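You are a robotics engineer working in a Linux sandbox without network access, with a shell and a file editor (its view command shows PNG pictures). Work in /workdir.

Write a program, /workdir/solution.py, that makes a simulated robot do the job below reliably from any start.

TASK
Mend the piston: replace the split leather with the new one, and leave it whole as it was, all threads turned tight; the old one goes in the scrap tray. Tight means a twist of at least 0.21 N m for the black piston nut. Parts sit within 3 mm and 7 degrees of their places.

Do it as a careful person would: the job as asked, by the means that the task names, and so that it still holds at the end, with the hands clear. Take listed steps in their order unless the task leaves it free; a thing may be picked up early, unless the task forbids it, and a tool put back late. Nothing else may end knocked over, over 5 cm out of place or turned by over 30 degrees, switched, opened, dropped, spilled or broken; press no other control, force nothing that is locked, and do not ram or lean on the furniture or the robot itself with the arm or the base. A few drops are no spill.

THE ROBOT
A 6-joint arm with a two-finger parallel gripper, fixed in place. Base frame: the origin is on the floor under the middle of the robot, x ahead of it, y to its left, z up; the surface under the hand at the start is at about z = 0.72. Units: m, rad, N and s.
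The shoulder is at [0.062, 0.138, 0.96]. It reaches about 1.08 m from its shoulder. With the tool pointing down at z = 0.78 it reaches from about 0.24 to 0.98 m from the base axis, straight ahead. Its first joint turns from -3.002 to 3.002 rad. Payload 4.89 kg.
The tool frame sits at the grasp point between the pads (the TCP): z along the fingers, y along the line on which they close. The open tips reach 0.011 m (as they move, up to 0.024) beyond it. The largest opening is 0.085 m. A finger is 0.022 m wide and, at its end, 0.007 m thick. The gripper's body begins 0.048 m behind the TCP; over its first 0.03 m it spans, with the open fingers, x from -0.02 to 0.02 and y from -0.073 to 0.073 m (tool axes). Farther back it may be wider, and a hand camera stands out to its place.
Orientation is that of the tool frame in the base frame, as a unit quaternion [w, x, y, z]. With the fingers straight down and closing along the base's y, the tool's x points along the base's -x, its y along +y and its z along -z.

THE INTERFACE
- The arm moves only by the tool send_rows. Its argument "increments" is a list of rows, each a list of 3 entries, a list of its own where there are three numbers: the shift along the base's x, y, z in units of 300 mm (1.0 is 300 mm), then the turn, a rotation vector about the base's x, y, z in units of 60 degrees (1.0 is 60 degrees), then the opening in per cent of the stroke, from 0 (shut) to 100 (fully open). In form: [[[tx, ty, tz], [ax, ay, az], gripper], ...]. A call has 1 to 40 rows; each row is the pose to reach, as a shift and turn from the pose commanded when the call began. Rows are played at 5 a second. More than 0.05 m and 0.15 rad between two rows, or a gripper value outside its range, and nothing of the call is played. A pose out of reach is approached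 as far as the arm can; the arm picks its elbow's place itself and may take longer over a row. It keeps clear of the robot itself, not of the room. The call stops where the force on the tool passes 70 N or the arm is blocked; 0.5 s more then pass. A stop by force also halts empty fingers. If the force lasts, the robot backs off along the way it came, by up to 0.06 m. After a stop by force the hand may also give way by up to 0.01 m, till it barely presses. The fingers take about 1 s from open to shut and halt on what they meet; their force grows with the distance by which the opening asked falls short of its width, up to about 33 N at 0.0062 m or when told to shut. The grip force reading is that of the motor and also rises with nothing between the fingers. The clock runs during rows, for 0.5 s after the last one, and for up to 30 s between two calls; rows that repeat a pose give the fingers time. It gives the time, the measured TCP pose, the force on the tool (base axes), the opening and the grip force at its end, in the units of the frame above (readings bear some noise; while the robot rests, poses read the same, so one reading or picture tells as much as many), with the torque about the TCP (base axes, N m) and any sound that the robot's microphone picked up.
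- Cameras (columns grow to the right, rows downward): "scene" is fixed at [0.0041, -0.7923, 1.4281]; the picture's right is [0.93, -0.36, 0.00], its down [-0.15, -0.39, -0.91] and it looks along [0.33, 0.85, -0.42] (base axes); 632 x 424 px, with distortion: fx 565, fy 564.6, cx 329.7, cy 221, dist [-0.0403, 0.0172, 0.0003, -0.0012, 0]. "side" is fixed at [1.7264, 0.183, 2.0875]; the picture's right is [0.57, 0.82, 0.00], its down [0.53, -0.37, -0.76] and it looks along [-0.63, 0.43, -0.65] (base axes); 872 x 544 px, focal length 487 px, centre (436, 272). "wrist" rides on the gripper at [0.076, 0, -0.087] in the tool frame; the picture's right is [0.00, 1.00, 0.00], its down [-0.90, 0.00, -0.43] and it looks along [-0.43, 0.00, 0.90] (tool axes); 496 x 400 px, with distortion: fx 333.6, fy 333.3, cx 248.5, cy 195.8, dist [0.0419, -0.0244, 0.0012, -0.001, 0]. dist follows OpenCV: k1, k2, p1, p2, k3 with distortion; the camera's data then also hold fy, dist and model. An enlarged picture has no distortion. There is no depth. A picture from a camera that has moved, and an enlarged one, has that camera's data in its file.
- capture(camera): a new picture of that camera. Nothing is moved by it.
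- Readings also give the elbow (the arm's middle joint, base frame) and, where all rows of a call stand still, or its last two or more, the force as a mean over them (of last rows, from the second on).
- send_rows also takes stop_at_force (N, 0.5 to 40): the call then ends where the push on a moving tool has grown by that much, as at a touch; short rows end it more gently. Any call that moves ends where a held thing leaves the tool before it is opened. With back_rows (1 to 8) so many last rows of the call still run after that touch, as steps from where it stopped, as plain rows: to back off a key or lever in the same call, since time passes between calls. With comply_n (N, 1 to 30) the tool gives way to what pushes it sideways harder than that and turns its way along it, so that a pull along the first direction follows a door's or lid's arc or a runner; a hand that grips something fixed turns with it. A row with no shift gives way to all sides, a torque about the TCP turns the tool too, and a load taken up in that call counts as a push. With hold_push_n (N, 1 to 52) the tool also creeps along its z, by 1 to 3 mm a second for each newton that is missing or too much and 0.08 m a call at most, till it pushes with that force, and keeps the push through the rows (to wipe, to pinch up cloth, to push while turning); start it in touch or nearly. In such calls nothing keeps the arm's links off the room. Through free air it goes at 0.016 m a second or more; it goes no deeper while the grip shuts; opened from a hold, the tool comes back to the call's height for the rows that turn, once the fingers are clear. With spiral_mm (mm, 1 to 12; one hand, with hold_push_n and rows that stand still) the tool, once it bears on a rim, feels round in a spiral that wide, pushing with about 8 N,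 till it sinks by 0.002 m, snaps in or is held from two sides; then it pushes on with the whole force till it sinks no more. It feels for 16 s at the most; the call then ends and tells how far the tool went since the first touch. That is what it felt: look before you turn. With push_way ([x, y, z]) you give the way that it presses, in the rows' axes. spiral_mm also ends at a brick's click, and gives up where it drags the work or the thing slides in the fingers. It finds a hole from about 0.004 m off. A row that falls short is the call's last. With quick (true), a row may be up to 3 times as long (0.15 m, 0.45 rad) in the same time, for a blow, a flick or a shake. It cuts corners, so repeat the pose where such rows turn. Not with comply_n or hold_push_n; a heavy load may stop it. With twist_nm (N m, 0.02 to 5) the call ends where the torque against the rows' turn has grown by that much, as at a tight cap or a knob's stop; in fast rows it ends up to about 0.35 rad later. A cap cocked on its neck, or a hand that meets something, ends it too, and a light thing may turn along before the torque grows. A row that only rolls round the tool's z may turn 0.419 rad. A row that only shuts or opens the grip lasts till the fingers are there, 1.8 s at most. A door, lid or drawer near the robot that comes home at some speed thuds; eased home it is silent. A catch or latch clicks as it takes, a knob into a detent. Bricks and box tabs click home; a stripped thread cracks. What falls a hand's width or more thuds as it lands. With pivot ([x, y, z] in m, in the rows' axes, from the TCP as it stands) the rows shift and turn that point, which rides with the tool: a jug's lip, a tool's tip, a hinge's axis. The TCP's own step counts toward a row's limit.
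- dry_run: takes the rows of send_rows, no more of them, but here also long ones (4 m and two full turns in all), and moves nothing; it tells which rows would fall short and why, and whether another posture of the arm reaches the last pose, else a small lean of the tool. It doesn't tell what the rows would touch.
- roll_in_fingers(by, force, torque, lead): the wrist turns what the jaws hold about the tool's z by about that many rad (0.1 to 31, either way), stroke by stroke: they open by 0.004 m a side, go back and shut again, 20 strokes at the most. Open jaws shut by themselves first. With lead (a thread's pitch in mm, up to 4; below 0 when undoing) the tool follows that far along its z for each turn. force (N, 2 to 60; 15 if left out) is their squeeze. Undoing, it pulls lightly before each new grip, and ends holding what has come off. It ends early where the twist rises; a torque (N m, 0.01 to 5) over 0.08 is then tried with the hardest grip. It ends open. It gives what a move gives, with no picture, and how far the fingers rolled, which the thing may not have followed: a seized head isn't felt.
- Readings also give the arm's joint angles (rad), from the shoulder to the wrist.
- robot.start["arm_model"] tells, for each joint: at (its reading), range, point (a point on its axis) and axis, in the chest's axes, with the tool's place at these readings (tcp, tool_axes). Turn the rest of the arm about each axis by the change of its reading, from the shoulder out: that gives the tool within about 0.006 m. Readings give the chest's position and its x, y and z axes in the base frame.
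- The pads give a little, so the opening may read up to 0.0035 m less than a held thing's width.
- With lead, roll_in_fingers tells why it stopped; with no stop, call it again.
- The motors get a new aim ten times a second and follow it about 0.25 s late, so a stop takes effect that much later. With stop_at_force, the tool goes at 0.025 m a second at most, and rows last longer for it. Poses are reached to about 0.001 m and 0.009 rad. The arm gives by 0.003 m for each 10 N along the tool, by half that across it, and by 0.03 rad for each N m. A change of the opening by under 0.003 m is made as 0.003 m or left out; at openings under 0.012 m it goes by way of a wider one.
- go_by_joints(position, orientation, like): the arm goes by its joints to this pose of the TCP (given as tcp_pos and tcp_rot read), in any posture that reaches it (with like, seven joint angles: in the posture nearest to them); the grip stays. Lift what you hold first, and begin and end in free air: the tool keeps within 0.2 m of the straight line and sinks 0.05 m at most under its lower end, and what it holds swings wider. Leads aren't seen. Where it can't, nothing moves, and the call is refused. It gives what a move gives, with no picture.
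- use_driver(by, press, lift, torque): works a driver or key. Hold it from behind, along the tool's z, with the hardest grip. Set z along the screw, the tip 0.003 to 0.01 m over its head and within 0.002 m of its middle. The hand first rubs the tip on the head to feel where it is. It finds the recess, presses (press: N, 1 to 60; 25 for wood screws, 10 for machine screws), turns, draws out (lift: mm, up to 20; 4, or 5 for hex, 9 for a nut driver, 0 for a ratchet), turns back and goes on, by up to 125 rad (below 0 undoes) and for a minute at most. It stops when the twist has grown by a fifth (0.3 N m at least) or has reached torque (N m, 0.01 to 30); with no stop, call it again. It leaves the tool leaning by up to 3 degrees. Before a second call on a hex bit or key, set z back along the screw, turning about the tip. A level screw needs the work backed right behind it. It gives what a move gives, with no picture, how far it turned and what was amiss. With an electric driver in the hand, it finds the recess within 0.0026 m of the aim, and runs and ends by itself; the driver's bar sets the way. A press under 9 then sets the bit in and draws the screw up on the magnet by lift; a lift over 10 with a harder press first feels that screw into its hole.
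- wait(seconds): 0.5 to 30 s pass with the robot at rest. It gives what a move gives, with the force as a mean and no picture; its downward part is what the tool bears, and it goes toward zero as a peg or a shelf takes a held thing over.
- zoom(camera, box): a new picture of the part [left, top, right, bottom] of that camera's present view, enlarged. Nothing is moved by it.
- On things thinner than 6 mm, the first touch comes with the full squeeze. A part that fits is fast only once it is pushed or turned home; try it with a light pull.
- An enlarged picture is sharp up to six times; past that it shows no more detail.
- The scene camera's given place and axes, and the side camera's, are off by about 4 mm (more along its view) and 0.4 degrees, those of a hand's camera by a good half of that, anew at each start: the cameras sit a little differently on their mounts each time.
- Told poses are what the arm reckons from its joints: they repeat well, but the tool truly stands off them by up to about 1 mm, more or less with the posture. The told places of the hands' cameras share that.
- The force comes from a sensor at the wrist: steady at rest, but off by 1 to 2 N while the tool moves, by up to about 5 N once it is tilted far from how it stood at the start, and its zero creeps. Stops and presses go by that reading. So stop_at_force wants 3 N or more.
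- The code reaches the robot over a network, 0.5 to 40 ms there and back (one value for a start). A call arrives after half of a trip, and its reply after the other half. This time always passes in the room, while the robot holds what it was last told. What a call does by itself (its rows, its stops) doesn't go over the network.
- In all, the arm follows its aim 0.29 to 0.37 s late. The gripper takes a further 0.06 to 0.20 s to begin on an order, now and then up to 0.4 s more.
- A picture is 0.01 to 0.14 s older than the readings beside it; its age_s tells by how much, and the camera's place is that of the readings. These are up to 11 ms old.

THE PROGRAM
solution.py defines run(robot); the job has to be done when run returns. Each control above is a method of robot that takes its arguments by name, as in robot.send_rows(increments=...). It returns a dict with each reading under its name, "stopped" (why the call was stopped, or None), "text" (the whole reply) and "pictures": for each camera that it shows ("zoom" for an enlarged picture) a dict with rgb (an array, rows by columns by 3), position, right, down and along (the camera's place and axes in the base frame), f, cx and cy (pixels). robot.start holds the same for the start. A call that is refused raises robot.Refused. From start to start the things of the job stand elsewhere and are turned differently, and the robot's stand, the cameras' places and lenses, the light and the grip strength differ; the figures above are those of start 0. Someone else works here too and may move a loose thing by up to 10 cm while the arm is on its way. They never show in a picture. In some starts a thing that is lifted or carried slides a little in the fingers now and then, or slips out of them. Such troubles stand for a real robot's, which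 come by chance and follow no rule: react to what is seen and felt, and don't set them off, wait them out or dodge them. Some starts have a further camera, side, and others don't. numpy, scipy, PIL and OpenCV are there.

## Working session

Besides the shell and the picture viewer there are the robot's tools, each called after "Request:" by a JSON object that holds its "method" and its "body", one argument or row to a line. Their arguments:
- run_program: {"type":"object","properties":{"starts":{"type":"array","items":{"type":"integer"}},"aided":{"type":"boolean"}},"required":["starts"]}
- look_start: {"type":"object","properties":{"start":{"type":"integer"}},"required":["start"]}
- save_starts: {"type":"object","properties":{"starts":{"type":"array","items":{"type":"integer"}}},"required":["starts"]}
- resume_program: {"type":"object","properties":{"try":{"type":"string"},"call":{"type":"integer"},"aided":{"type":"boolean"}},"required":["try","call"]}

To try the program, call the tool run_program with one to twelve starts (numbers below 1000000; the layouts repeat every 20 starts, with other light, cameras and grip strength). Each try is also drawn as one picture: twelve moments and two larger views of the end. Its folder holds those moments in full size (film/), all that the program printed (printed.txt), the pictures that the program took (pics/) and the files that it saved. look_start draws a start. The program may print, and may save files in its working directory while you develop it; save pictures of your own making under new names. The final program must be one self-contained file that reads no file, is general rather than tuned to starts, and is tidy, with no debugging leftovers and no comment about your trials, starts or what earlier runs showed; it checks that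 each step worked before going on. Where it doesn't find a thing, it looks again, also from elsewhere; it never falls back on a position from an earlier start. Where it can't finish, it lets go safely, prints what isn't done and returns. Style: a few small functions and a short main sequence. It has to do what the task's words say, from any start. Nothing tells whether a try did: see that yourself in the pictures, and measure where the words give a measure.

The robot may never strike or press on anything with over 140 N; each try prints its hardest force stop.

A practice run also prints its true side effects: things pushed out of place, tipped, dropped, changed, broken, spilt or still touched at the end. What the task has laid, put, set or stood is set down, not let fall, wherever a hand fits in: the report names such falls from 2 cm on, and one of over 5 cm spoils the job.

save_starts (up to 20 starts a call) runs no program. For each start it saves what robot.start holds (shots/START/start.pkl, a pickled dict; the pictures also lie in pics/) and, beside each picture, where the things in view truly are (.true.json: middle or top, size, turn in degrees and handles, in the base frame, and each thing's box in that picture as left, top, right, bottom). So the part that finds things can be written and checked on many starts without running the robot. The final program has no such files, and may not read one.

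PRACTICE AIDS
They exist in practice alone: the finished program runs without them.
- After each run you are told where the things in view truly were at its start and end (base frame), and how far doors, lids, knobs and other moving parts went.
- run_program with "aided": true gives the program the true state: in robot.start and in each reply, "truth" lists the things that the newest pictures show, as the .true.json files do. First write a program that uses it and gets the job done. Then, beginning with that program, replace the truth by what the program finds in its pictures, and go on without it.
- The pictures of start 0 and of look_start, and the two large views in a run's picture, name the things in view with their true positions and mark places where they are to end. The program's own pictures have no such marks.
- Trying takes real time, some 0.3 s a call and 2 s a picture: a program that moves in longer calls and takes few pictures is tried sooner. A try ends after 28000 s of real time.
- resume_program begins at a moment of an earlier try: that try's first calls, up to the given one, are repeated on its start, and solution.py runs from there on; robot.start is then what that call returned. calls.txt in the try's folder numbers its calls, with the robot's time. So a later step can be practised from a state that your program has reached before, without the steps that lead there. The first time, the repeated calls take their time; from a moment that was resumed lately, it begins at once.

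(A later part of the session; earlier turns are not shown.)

View /tmp/all_scene.png

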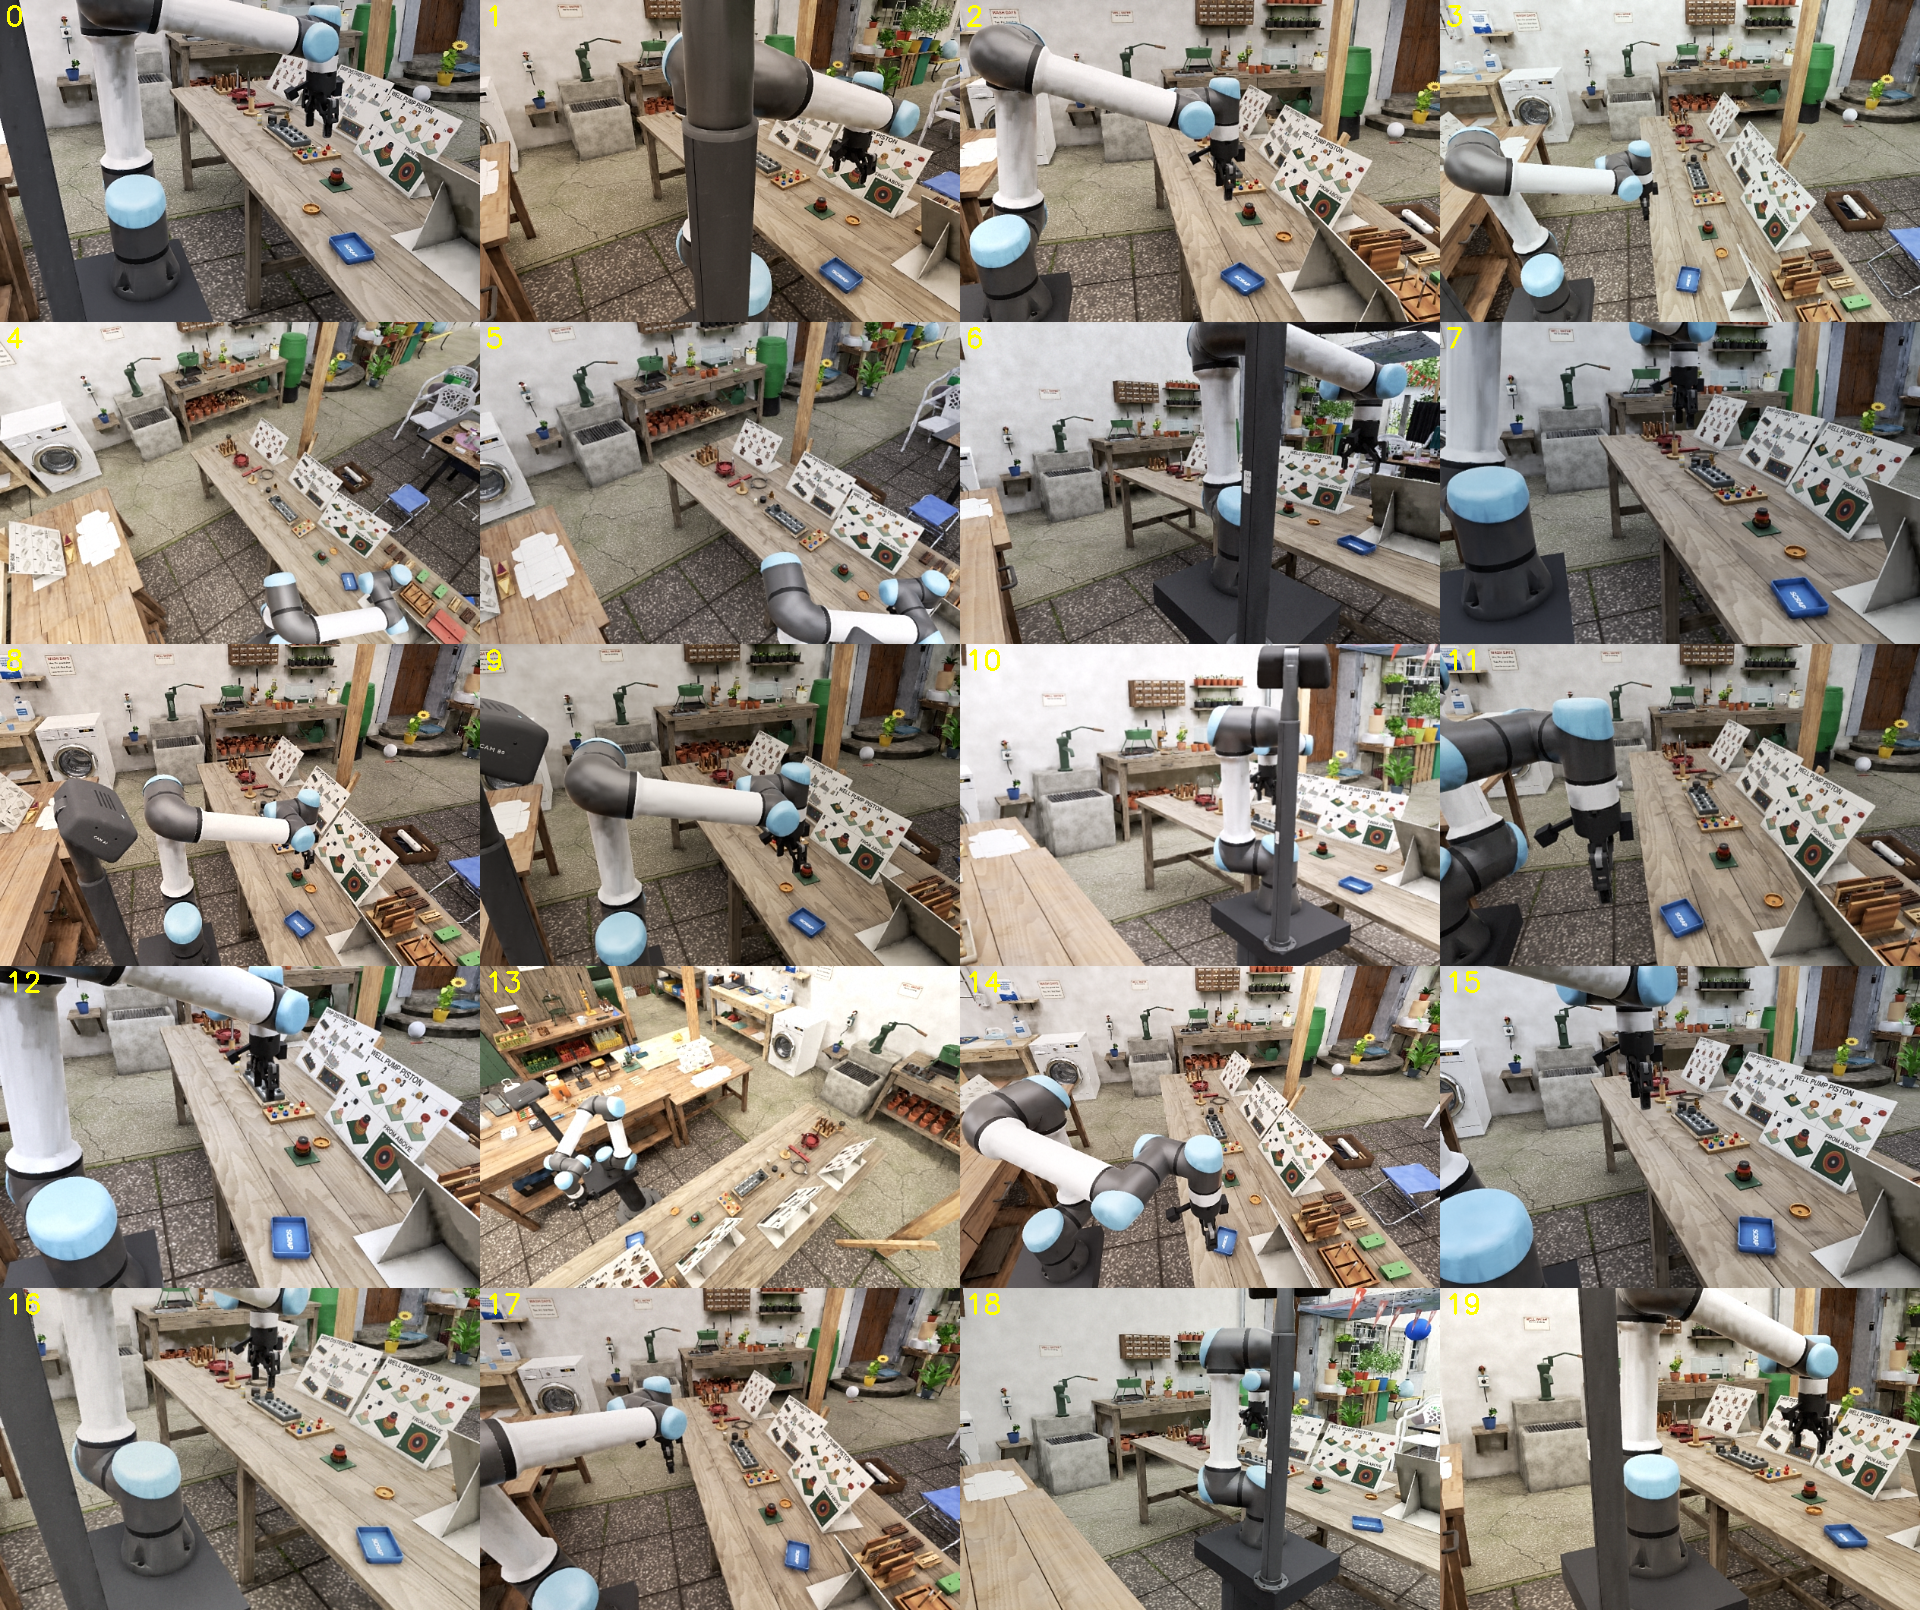

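View /tmp/all_wrist.png

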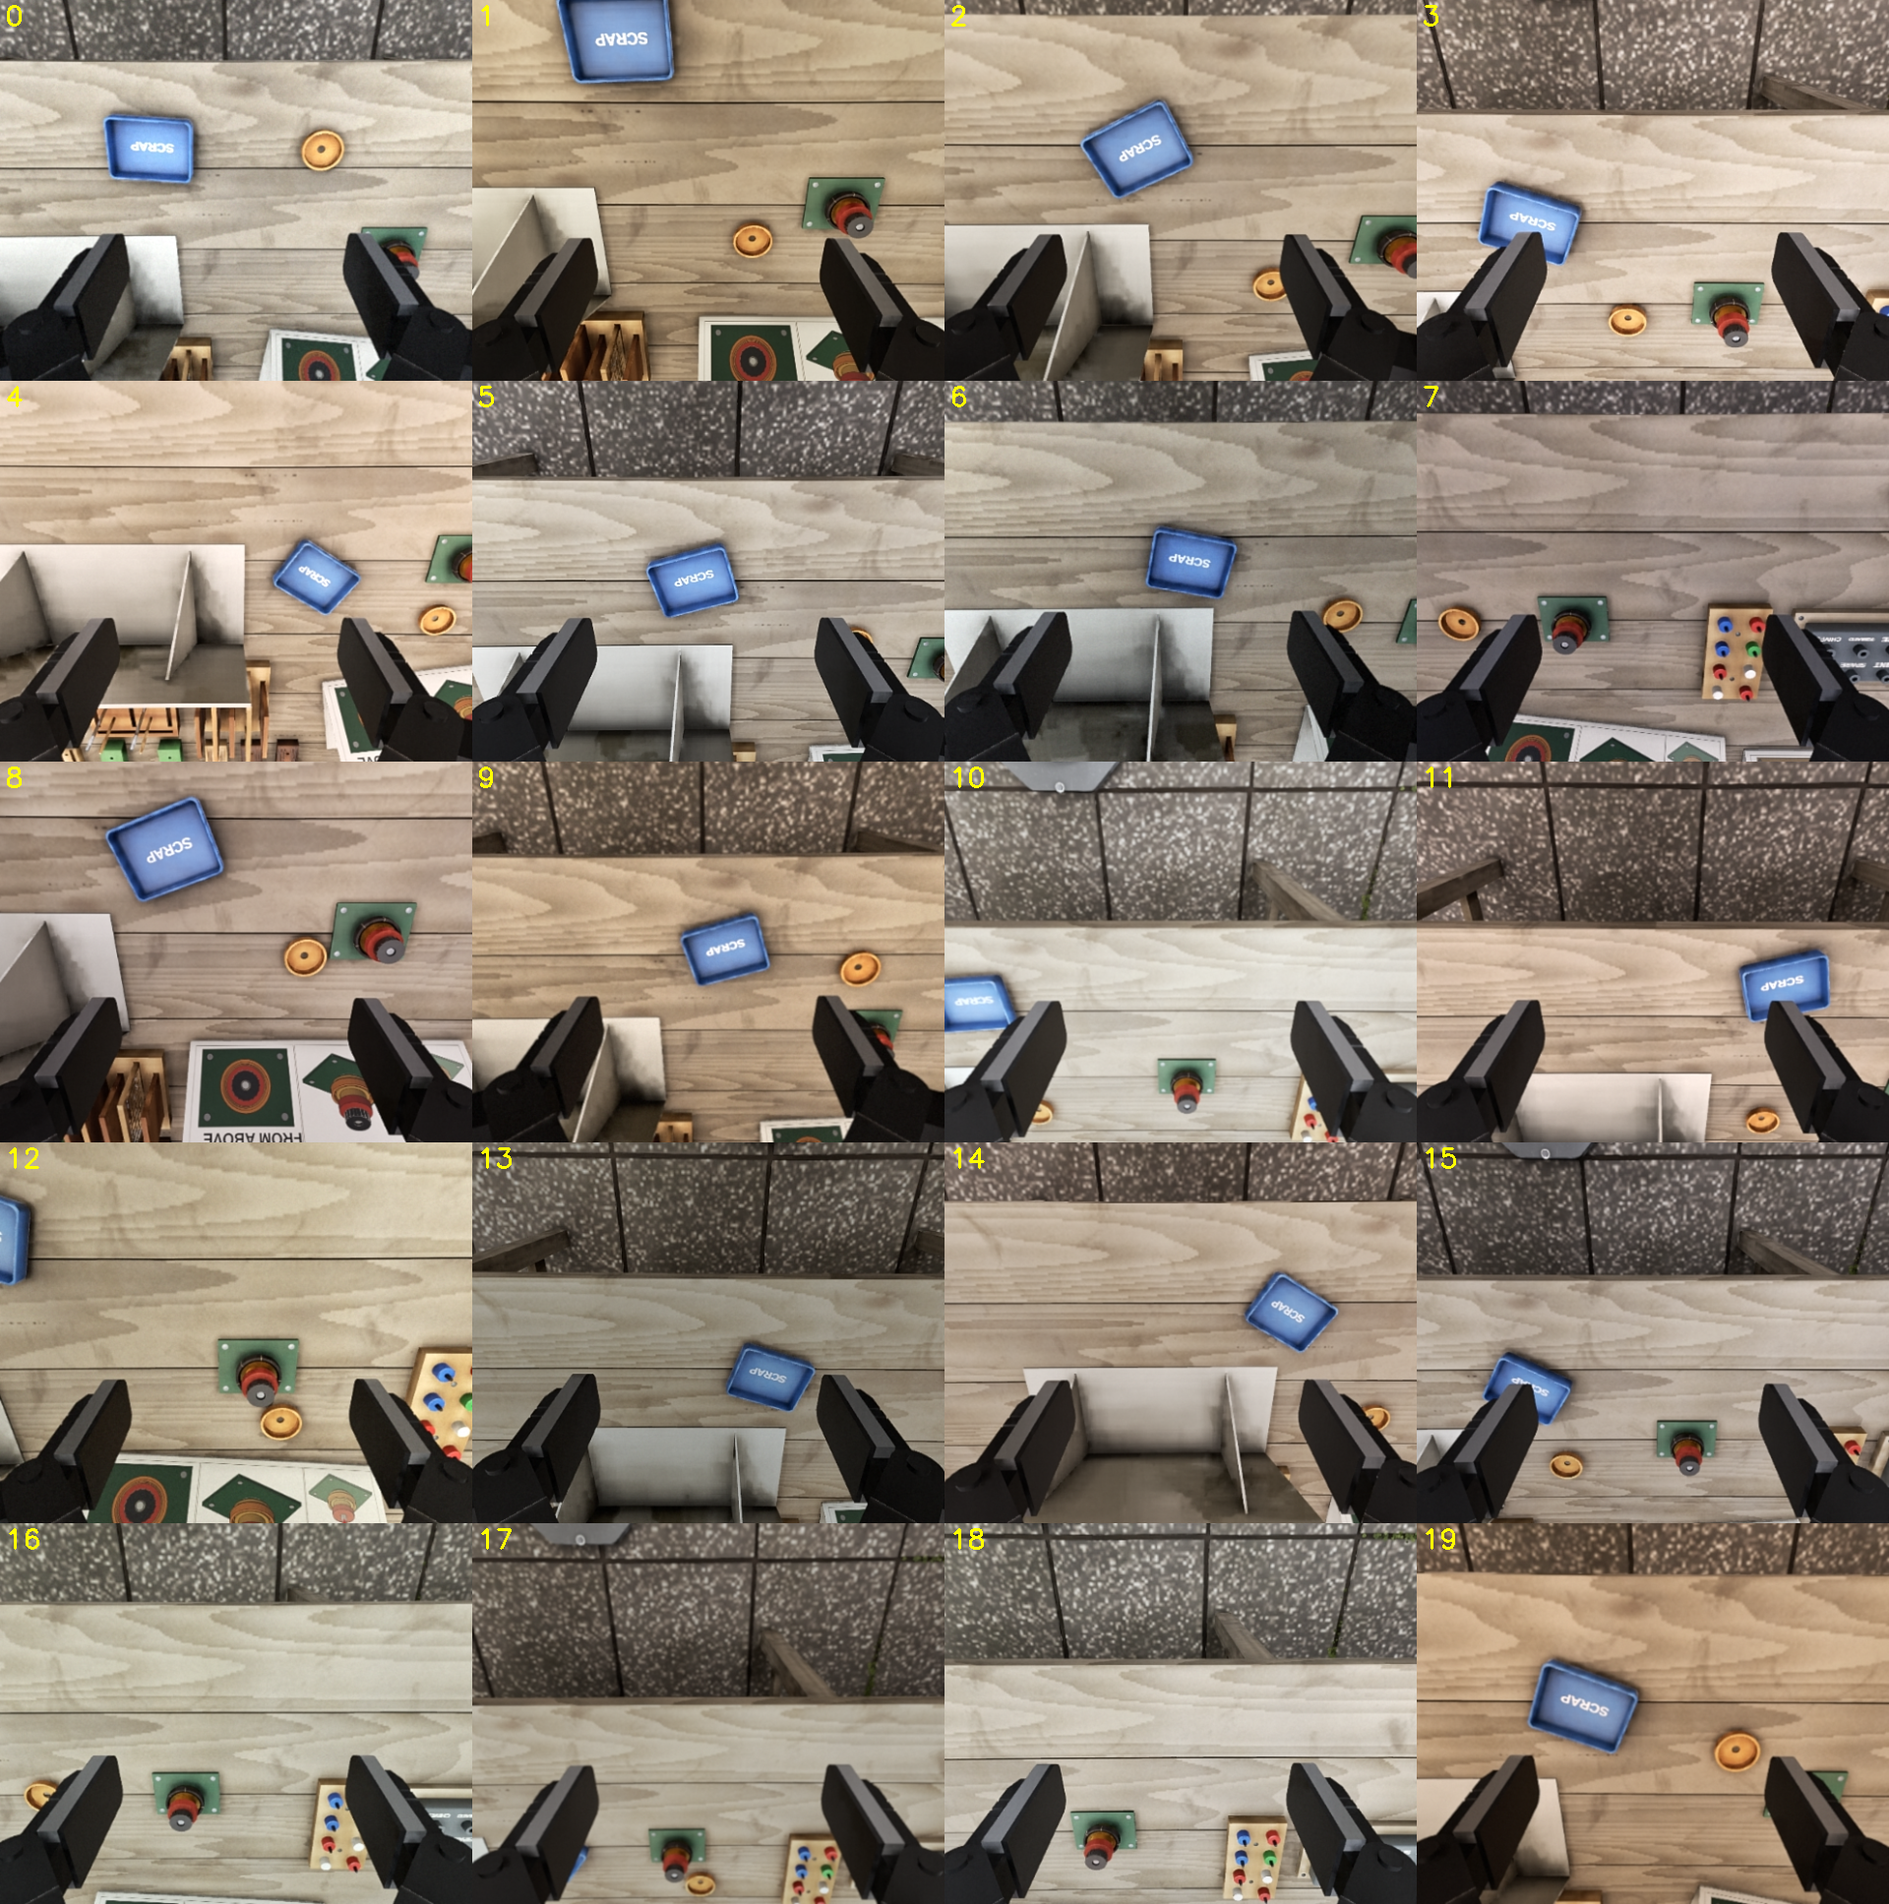

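```bash
cd /workdir; cat > solution.py <<'EOF'
import numpy as np, pickle, cv2
from scipy.spatial.transform import Rotation as Rot
DOWN = Rot.from_quat([0,1,0,0])
def rot_of(r):
    w,x,y,z=r['tcp_rot']; return Rot.from_quat([x,y,z,w])
class A:
    def __init__(s,robot):
        s.r=robot; s.p=np.array(robot.start['tcp_pos']); s.R=rot_of(robot.start); s.g=100
    def go(s,p,R=None,g=None,**k):
        R=s.R if R is None else R
        g=s.g if g is None else g
        d=np.array(p)-s.p; w=(R*s.R.inv()).as_rotvec()
        n=int(max(1,np.ceil(np.linalg.norm(d)/0.04),np.ceil(np.linalg.norm(w)/0.13)))
        rows=[[list(d*i/n/0.3),list(w*i/n/np.radians(60)),g] for i in range(1,n+1)]
        rows.append(rows[-1])
        o=s.r.send_rows(increments=rows,**k)
        s.p=np.array(p,float); s.R=R; s.g=g
        print(o['text'], list(o['pictures']), [k for k in o])
        return o
def save(n,o):
    for c,p in o['pictures'].items():
        cv2.imwrite(f'x_{n}_{c}.png',p['rgb'][:,:,::-1])
        print(n,c,{a:(b if a!='rgb' else b.shape) for a,b in p.items()})
def run(robot):
    a=A(robot)
    P=np.array([0.78,0.37,0.0])
    a.go(P+[-0.02,0,0.95],DOWN)
    save('a',robot.capture(camera='wrist'))
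    a.go(P+[0,0,0.84],DOWN)
    save('b',robot.capture(camera='wrist'))
    save('bz',robot.zoom(camera='wrist',box=[170,100,330,260]))
    a.go(P+[-0.08,0,0.93],Rot.from_rotvec([0,-0.7,0])*DOWN)
    save('c',robot.capture(camera='wrist'))
    save('cz',robot.zoom(camera='wrist',box=[130,60,380,260]))
    save('sz',robot.zoom(camera='scene',box=[470,110,620,260]))
    save('sz2',robot.zoom(camera='scene',box=[410,205,475,260]))
    a.go(P+[-0.08,0,0.80],Rot.from_rotvec([0,-0.7,0])*DOWN)
    save('d',robot.capture(camera='wrist'))
    a.go(P+[-0.08,0,0.9],DOWN)
    a.go([0.612,0.242,0.80],DOWN)
    save('e',robot.capture(camera='wrist'))
    save('ez',robot.zoom(camera='wrist',box=[160,90,340,270]))
EOF
```

```text
(no output)
```

Request:
{"method": "run_program", "body": {
  "starts": [0],
  "aided": true
}}

```text
start 0: the program ran to its end; ended at 12 s after 16 calls; force stops 0; side effects: none; picture: runs/002_start0/film.png
truly, at the start (base frame, m): new leather middle [0.612, 0.242, 0.726], turned 106.0 degrees; brass spreader middle [0.78, 0.37, 0.748], turned -90.0 degrees; red valve disc middle [0.78, 0.37, 0.763], turned -90.0 degrees; black piston nut middle [0.78, 0.37, 0.775], turned -90.0 degrees; split leather middle [0.78, 0.37, 0.741], turned -90.0 degrees; scrap top [0.609, 0.011, 0.724], turned -94.0 degrees; scrap tray middle [0.609, 0.011, 0.731], turned -94.0 degrees
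truly, at the end (base frame, m): new leather middle [0.612, 0.242, 0.726], turned 106.0 degrees; brass spreader middle [0.78, 0.37, 0.748], turned -90.0 degrees; red valve disc middle [0.78, 0.37, 0.763], turned -90.0 degrees; black piston nut middle [0.78, 0.37, 0.775], turned -90.0 degrees; split leather middle [0.78, 0.37, 0.741], turned -90.0 degrees; scrap top [0.609, 0.011, 0.724], turned -94.0 degrees; scrap tray middle [0.609, 0.011, 0.731], turned -94.0 degrees; blue dripper middle [0.774, 0.592, 0.743], turned -90.0 degrees; blue dripper middle [0.818, 0.592, 0.743], turned -90.0 degrees; red dripper middle [0.774, 0.638, 0.743], turned -90.0 degrees; red dripper middle [0.862, 0.592, 0.743], turned -90.0 degrees
_rot', 'contact_force', 'moment', 'opening', 'grasp_force', 'joint angles', 'elbow', "joints allow a turn about the tool's z of", 'chest position', 'chest axes', 'truth', 'pictures']
d wrist {'position': array([0.5856, 0.3698, 0.8168]), 'right': array([-1.3e-03,  1.0e+00, -8.0e-04]), 'down': array([0.4123, 0.0012, 0.9111]), 'along': array([ 9.110e-01,  8.000e-04, -4.123e-01]), 'f': 333.6, 'cx': 248.5, 'cy': 195.8, 'fy': 333.3, 'dist': array([ 0.0419, -0.0244,  0.0012, -0.001 ,  0.    ]), 'model': 'radial', 'age_s': 0.037, 'rgb': (400, 496, 3)}
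time: 10.3
tcp_pos: [0.6998, 0.3696, 0.9006]
tcp_rot: [0.002, 0.0, 1.0, 0.001]
contact_force: [0.0, 0.1, -0.5]
moment: [0.0, -0.01, -0.02]
opening: 0.0852
grasp_force: 0.1
joint angles: [0.342, 0.668, 0.0, 1.297, 1.97, 1.571, 0.342]
elbow: [0.306, 0.095, 1.2929]
joints allow a turn about the tool's z of: [2.618, -3.316]
chest position: [-0.0001, -0.0, 0.9599]
chest axes: [[1.0, 0.0, 0.0], [0.0, 1.0, 0.0], [0.0, 0.0, 1.0]] [] ['stopped', 'text', 'time', 'tcp_pos', 'tcp_rot', 'contact_force', 'moment', 'opening', 'grasp_force', 'joint angles', 'elbow', "joints allow a turn about the tool's z of", 'chest position', 'chest axes', 'truth', 'pictures']
time: 12.1
tcp_pos: [0.6112, 0.2416, 0.7998]
tcp_rot: [0.003, 0.0, 1.0, 0.001]
contact_force: [-0.1, 0.4, 0.0]
moment: [-0.04, 0.0, 0.0]
opening: 0.0852
grasp_force: 0.0
joint angles: [0.188, 0.534, 0.0, 1.85, 2.389, 1.569, 0.187]
elbow: [0.2712, 0.047, 1.326]
joints allow a turn about the tool's z of: [2.793, -3.142]
chest position: [-0.0001, -0.0, 0.9599]
chest axes: [[1.0, 0.0, 0.0], [0.0, 1.0, 0.0], [0.0, 0.0, 1.0]] [] ['stopped', 'text', 'time', 'tcp_pos', 'tcp_rot', 'contact_force', 'moment', 'opening', 'grasp_force', 'joint angles', 'elbow', "joints allow a turn about the tool's z of", 'chest position', 'chest axes', 'truth', 'pictures']
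e wrist {'position': array([0.5347, 0.2414, 0.8861]), 'right': array([-3.0e-04,  1.0e+00,  1.1e-03]), 'down': array([ 9.007e-01, -1.000e-04,  4.345e-01]), 'along': array([ 0.4345,  0.0011, -0.9007]), 'f': 333.6, 'cx': 248.5, 'cy': 195.8, 'fy': 333.3, 'dist': array([ 0.0419, -0.0244,  0.0012, -0.001 ,  0.    ]), 'model': 'radial', 'age_s': 0.024, 'rgb': (400, 496, 3)}
ez zoom {'position': array([0.5347, 0.2415, 0.8861]), 'right': array([-3.e-04,  1.e+00,  1.e-03]), 'down': array([ 9.007e-01, -1.000e-04,  4.345e-01]), 'along': array([ 0.4345,  0.001 , -0.9007]), 'f': 732.2, 'cx': 244.5, 'cy': 231.6, 'age_s': 0.03, 'rgb': (394, 496, 3)}
```

```bash
cd /workdir; ls -R runs/002_start0; cat runs/002_start0/calls.txt; cd runs/002_start0; cat > /workdir/mont.py <<'EOF'
import sys,cv2,numpy as np
out=sys.argv[1]; cols=int(sys.argv[2]); W=int(sys.argv[3]); fs=sys.argv[4:]
ims=[]
H=int(W*0.81)
for f in fs:
    i=cv2.imread(f); s=min(W/i.shape[1],H/i.shape[0]); i=cv2.resize(i,None,fx=s,fy=s,interpolation=cv2.INTER_CUBIC if s>1 else cv2.INTER_AREA)
    c=np.zeros((H,W,3),np.uint8); c[:min(H,i.shape[0]),:min(W,i.shape[1])]=i[:H,:W]
    cv2.putText(c,'/'.join(f.split('/')[-3:])[-40:],(3,14),0,0.45,(0,255,255),1); ims.append(c)
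while len(ims)%cols: ims.append(np.zeros((H,W,3),np.uint8))
cv2.imwrite(out,np.vstack([np.hstack(ims[r:r+cols]) for r in range(0,len(ims),cols)]))
EOF
python3 /workdir/mont.py /tmp/m.png 3 620 x_b*_*.png x_c*png x_d*png x_e*png x_s*png
```

```text
runs/002_start0:
calls.txt
film
film.png
pics
printed.txt
solution.py
x_a_wrist.png
x_b_wrist.png
x_bz_zoom.png
x_c_wrist.png
x_cz_zoom.png
x_d_wrist.png
x_e_wrist.png
x_ez_zoom.png
x_sz2_zoom.png
x_sz_zoom.png

runs/002_start0/film:
00_0s.png
01_0s.png
02_6s.png
03_6s.png
04_6s.png
05_6s.png
06_12s.png
07_12s.png
08_12s.png
09_12s.png
10_12s.png
11_12s.png

runs/002_start0/pics:
000_scene.json
000_scene.png
000_side.json
000_side.png
000_wrist.json
000_wrist.png
002_wrist.json
002_wrist.png
004_wrist.json
004_wrist.png
005_zoom.json
005_zoom.png
008_wrist.json
008_wrist.png
009_zoom.json
009_zoom.png
010_zoom.json
010_zoom.png
011_zoom.json
011_zoom.png
013_wrist.json
013_wrist.png
017_wrist.json
017_wrist.png
018_zoom.json
018_zoom.png
1 2.7 s send_rows
2 2.7 s capture
3 4.2 s send_rows
4 4.2 s capture
5 4.3 s zoom
6 6.3 s send_rows
7 6.4 s capture
8 6.4 s zoom
9 6.5 s zoom
10 6.5 s zoom
11 8.2 s send_rows
12 8.2 s capture
13 10.3 s send_rows
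14 12.1 s send_rows
15 12.2 s capture
16 12.2 s zoom
```

View /tmp/m.png

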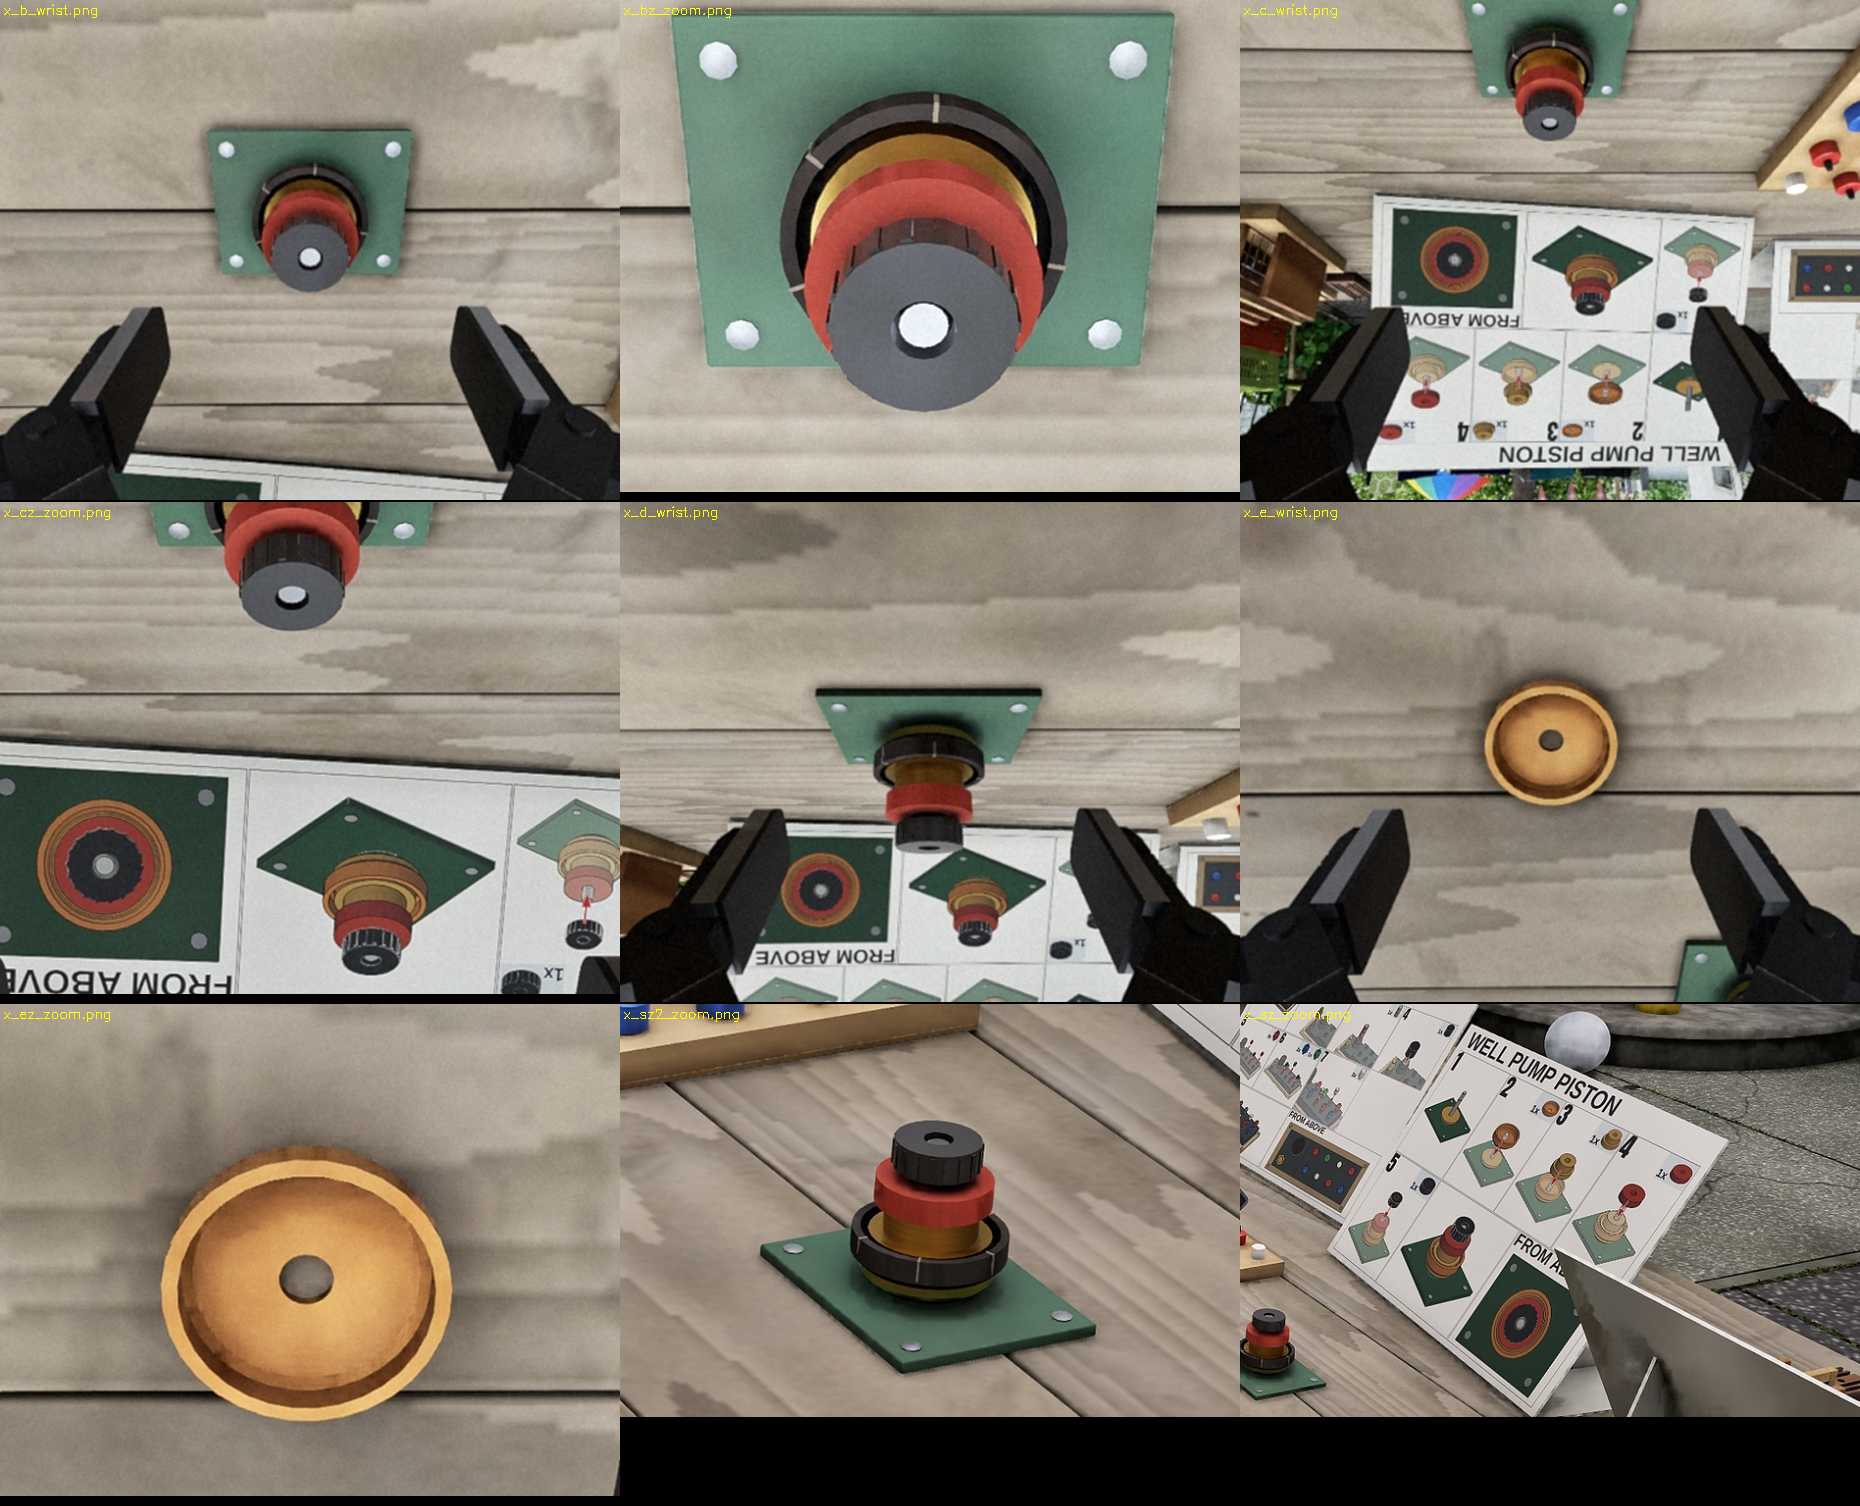

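```bash
cd /workdir; cat > explib.py <<'EOF'
import numpy as np, pickle, cv2
from scipy.spatial.transform import Rotation as Rot
DOWN = Rot.from_quat([0,1,0,0])
def rot_of(r):
    w,x,y,z=r['tcp_rot']; return Rot.from_quat([x,y,z,w])
def show(tag,o,full=False):
    e=(rot_of(o)*DOWN.inv()).as_rotvec()
    print(tag,'t',o['time'],o['tcp_pos'],np.round(e,3),'F',o['contact_force'],'M',o['moment'],'op',o['opening'],'gf',o['grasp_force'],'stop',o['stopped'])
    known=('time','tcp_','contact_force','moment','opening','grasp_force','joint','elbow','chest')
    for l in o['text'].split('\n'):
        if not l.startswith(known): print('     >',l)
class A:
    def __init__(s,robot):
        s.r=robot; s.sync(robot.start); s.g=min(100,robot.start['opening']/0.00085)
    def sync(s,o):
        s.p=np.array(o['tcp_pos']); s.R=rot_of(o)
    def go(s,p=None,R=None,g=None,step=0.04,hold=1,tag='',**k):
        p=s.p if p is None else p
        R=s.R if R is None else R
        g=s.g if g is None else g
        d=np.array(p)-s.p; w=(R*s.R.inv()).as_rotvec()
        n=int(max(1,np.ceil(np.linalg.norm(d)/step),np.ceil(np.linalg.norm(w)/0.13)))
        rows=[[list(d*i/n/0.3),list(w*i/n/np.radians(60)),g] for i in range(1,n+1)]
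        rows+= [rows[-1]]*hold
        o=s.r.send_rows(increments=rows,**k)
        s.p=np.array(p,float); s.R=R; s.g=g
        show(f'{tag} go{np.round(p,4)}',o)
        if o['stopped']: s.sync(o)
        s.o=o
        return o
def save(n,o):
    for c,p in o['pictures'].items():
        cv2.imwrite(f'x_{n}.png',p['rgb'][:,:,::-1])
        pickle.dump(o,open(f'x_{n}.pkl','wb'))
def truth(o,names=('nut','disc','spreader','leather')):
    for t in o.get('truth',[]):
        if any(n in t['name'] for n in names): print('       T',t['name'],t['centre'],t['yaw'],t['tilt'],t['foot_top_z'])
def yaw(a): return Rot.from_rotvec([0,0,a])*DOWN
EOF
cat explib.py > solution.py; cat >> solution.py <<'EOF'
def run(robot):
    a=A(robot)
    P=np.array([0.78,0.37,0.0])
    a.go([0.66,0.40,0.80],DOWN)
    for g in (100,80,66,50,36,10):
        a.go([0.66,0.40,0.752],g=g,hold=3)
        o=a.go([0.66,0.40,0.72],step=0.002,stop_at_force=3,tag='touch')
        show('wait',robot.wait(seconds=0.5))
        a.go(a.p+[0,0,0.01],DOWN)
    a.go([0.66,0.40,0.85],g=100)
    a.go(P+[0,0,0.85],DOWN)
    show('wait',robot.wait(seconds=0.5))
    show('wait',robot.wait(seconds=1))
    for i in range(3): a.go(a.p+[0.0003,0,0])
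    for i in range(3): a.go(a.p+[-0.0003,0.0003,0])
    for y in (0,1.57,3.1,-1.57,0):
        if y<0: a.go(R=yaw(0.8))
        a.go(P+[0,0,0.82],yaw(y),hold=2)
        print(a.o["joints allow a turn about the tool's z of"])
        save(f'y{y}',robot.capture(camera='wrist'))
    a.go(P+[0,0,0.795],DOWN,g=55,step=0.01)
    a.go(g=30,hold=3)
    o=robot.capture(camera='wrist'); save('grip',o); truth(o)
    for i in range(4):
        o=robot.roll_in_fingers(by=-3.14,force=30,lead=-1.5)
        show('roll',o); print({k:v for k,v in o.items() if k not in('text','truth','pictures')})
        o=robot.capture(camera='wrist'); save(f'roll{i}',o); truth(o,['nut'])
EOF
```

```text
(no output)
```

Request:
{"method": "run_program", "body": {
  "starts": [0],
  "aided": true
}}

```text
start 0: the program ran to its end; ended at 175 s after 57 calls; force stops 0; side effects: none; picture: runs/003_start0/film.png
truly, at the start (base frame, m): new leather middle [0.612, 0.242, 0.726], turned 106.0 degrees; brass spreader middle [0.78, 0.37, 0.748], turned -90.0 degrees; red valve disc middle [0.78, 0.37, 0.763], turned -90.0 degrees; black piston nut middle [0.78, 0.37, 0.775], turned -90.0 degrees; split leather middle [0.78, 0.37, 0.741], turned -90.0 degrees; scrap top [0.609, 0.011, 0.724], turned -94.0 degrees; scrap tray middle [0.609, 0.011, 0.731], turned -94.0 degrees
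truly, at the end (base frame, m): new leather middle [0.612, 0.242, 0.726], turned 106.0 degrees; brass spreader middle [0.78, 0.37, 0.748], turned -90.0 degrees; red valve disc middle [0.78, 0.37, 0.763], turned -90.0 degrees; black piston nut middle [0.78, 0.37, 0.778], turned -90.0 degrees; split leather middle [0.78, 0.37, 0.741], turned -90.0 degrees; scrap top [0.609, 0.011, 0.724], turned -94.0 degrees; blue dripper middle [0.774, 0.592, 0.743], turned -90.0 degrees; blue dripper middle [0.818, 0.592, 0.743], turned -90.0 degrees; red dripper middle [0.862, 0.592, 0.743], turned -90.0 degrees; red dripper middle [0.774, 0.638, 0.743], turned -90.0 degrees; green dripper middle [0.818, 0.638, 0.743], turned -90.0 degrees; white stopper middle [0.862, 0.638, 0.739], turned -90.0 degrees; pump piston leaflet middle [1.079, 0.385, 0.853], turned -97.0 degrees; red dripper middle [0.906, 0.638, 0.743], turned -90.0 degrees; scrap tray middle [0.609, 0.011, 0.731], turned -94.0 degrees; short wall middle [1.065, 0.066, 0.771], turned 180.0 degrees
 0.0, 0.0], [0.0, 1.0, 0.0], [0.0, 0.0, 1.0]], 'fingers rolled': -3.142, 'strokes': 3}
       T black piston nut [0.78, 0.37, 0.776] 90.0 0 [0.769, 0.784]
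roll t 125.3 [0.78, 0.3693, 0.7965] [ 0.006 -0.004  0.   ] F [-0.3, 0.8, 0.0] M [-0.09, -0.03, -0.02] op 0.046 gf 0.1 stop None
     > mean force: [-0.25, 0.64, -0.1]
     > fingers rolled: -3.142
     > strokes: 3
{'stopped': None, 'time': 125.3, 'tcp_pos': [0.78, 0.3693, 0.7965], 'tcp_rot': [0.002, 0.0, 1.0, 0.003], 'contact_force': [-0.3, 0.8, 0.0], 'mean force': [-0.25, 0.64, -0.1], 'moment': [-0.09, -0.03, -0.02], 'opening': 0.046, 'grasp_force': 0.1, 'joint angles': [0.305, 0.944, 0.0, 1.08, 2.028, 1.566, 0.307], 'elbow': [0.386, 0.1101, 1.2092], 'chest position': [-0.0001, -0.0, 0.9599], 'chest axes': [[1.0, 0.0, 0.0], [0.0, 1.0, 0.0], [0.0, 0.0, 1.0]], 'fingers rolled': -3.142, 'strokes': 3}
       T black piston nut [0.78, 0.37, 0.777] -90.0 0 [0.769, 0.784]
roll t 150.3 [0.7809, 0.3691, 0.7971] [ 0.018 -0.008  0.006] F [-0.5, 0.5, -0.1] M [-0.05, -0.06, 0.0] op 0.046 gf 0.0 stop None
     > mean force: [-0.54, 0.42, -0.04]
     > fingers rolled: -3.142
     > strokes: 3
{'stopped': None, 'time': 150.3, 'tcp_pos': [0.7809, 0.3691, 0.7971], 'tcp_rot': [0.004, -0.003, 1.0, 0.009], 'contact_force': [-0.5, 0.5, -0.1], 'mean force': [-0.54, 0.42, -0.04], 'moment': [-0.05, -0.06, 0.0], 'opening': 0.046, 'grasp_force': 0.0, 'joint angles': [0.304, 0.939, 0.0, 1.087, 2.04, 1.557, 0.298], 'elbow': [0.3851, 0.109, 1.2108], 'chest position': [-0.0001, -0.0, 0.9599], 'chest axes': [[1.0, 0.0, 0.0], [0.0, 1.0, 0.0], [0.0, 0.0, 1.0]], 'fingers rolled': -3.142, 'strokes': 3}
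       T black piston nut [0.78, 0.37, 0.778] 90.0 0 [0.77, 0.785]
roll t 175.2 [0.7798, 0.369, 0.7984] [ 0.024 -0.012  0.01 ] F [-0.4, 0.3, 0.2] M [-0.02, -0.06, -0.02] op 0.046 gf 0.0 stop None
     > mean force: [-0.33, 0.4, -0.04]
     > fingers rolled: -3.142
     > strokes: 3
{'stopped': None, 'time': 175.2, 'tcp_pos': [0.7798, 0.369, 0.7984], 'tcp_rot': [0.006, -0.005, 1.0, 0.012], 'contact_force': [-0.4, 0.3, 0.2], 'mean force': [-0.33, 0.4, -0.04], 'moment': [-0.02, -0.06, -0.02], 'opening': 0.046, 'grasp_force': 0.0, 'joint angles': [0.302, 0.934, 0.0, 1.098, 2.051, 1.552, 0.29], 'elbow': [0.3839, 0.1082, 1.2131], 'chest position': [-0.0001, -0.0, 0.9599], 'chest axes': [[1.0, 0.0, 0.0], [0.0, 1.0, 0.0], [0.0, 0.0, 1.0]], 'fingers rolled': -3.142, 'strokes': 3}
       T black piston nut [0.78, 0.37, 0.778] -90.0 0 [0.771, 0.786]
```

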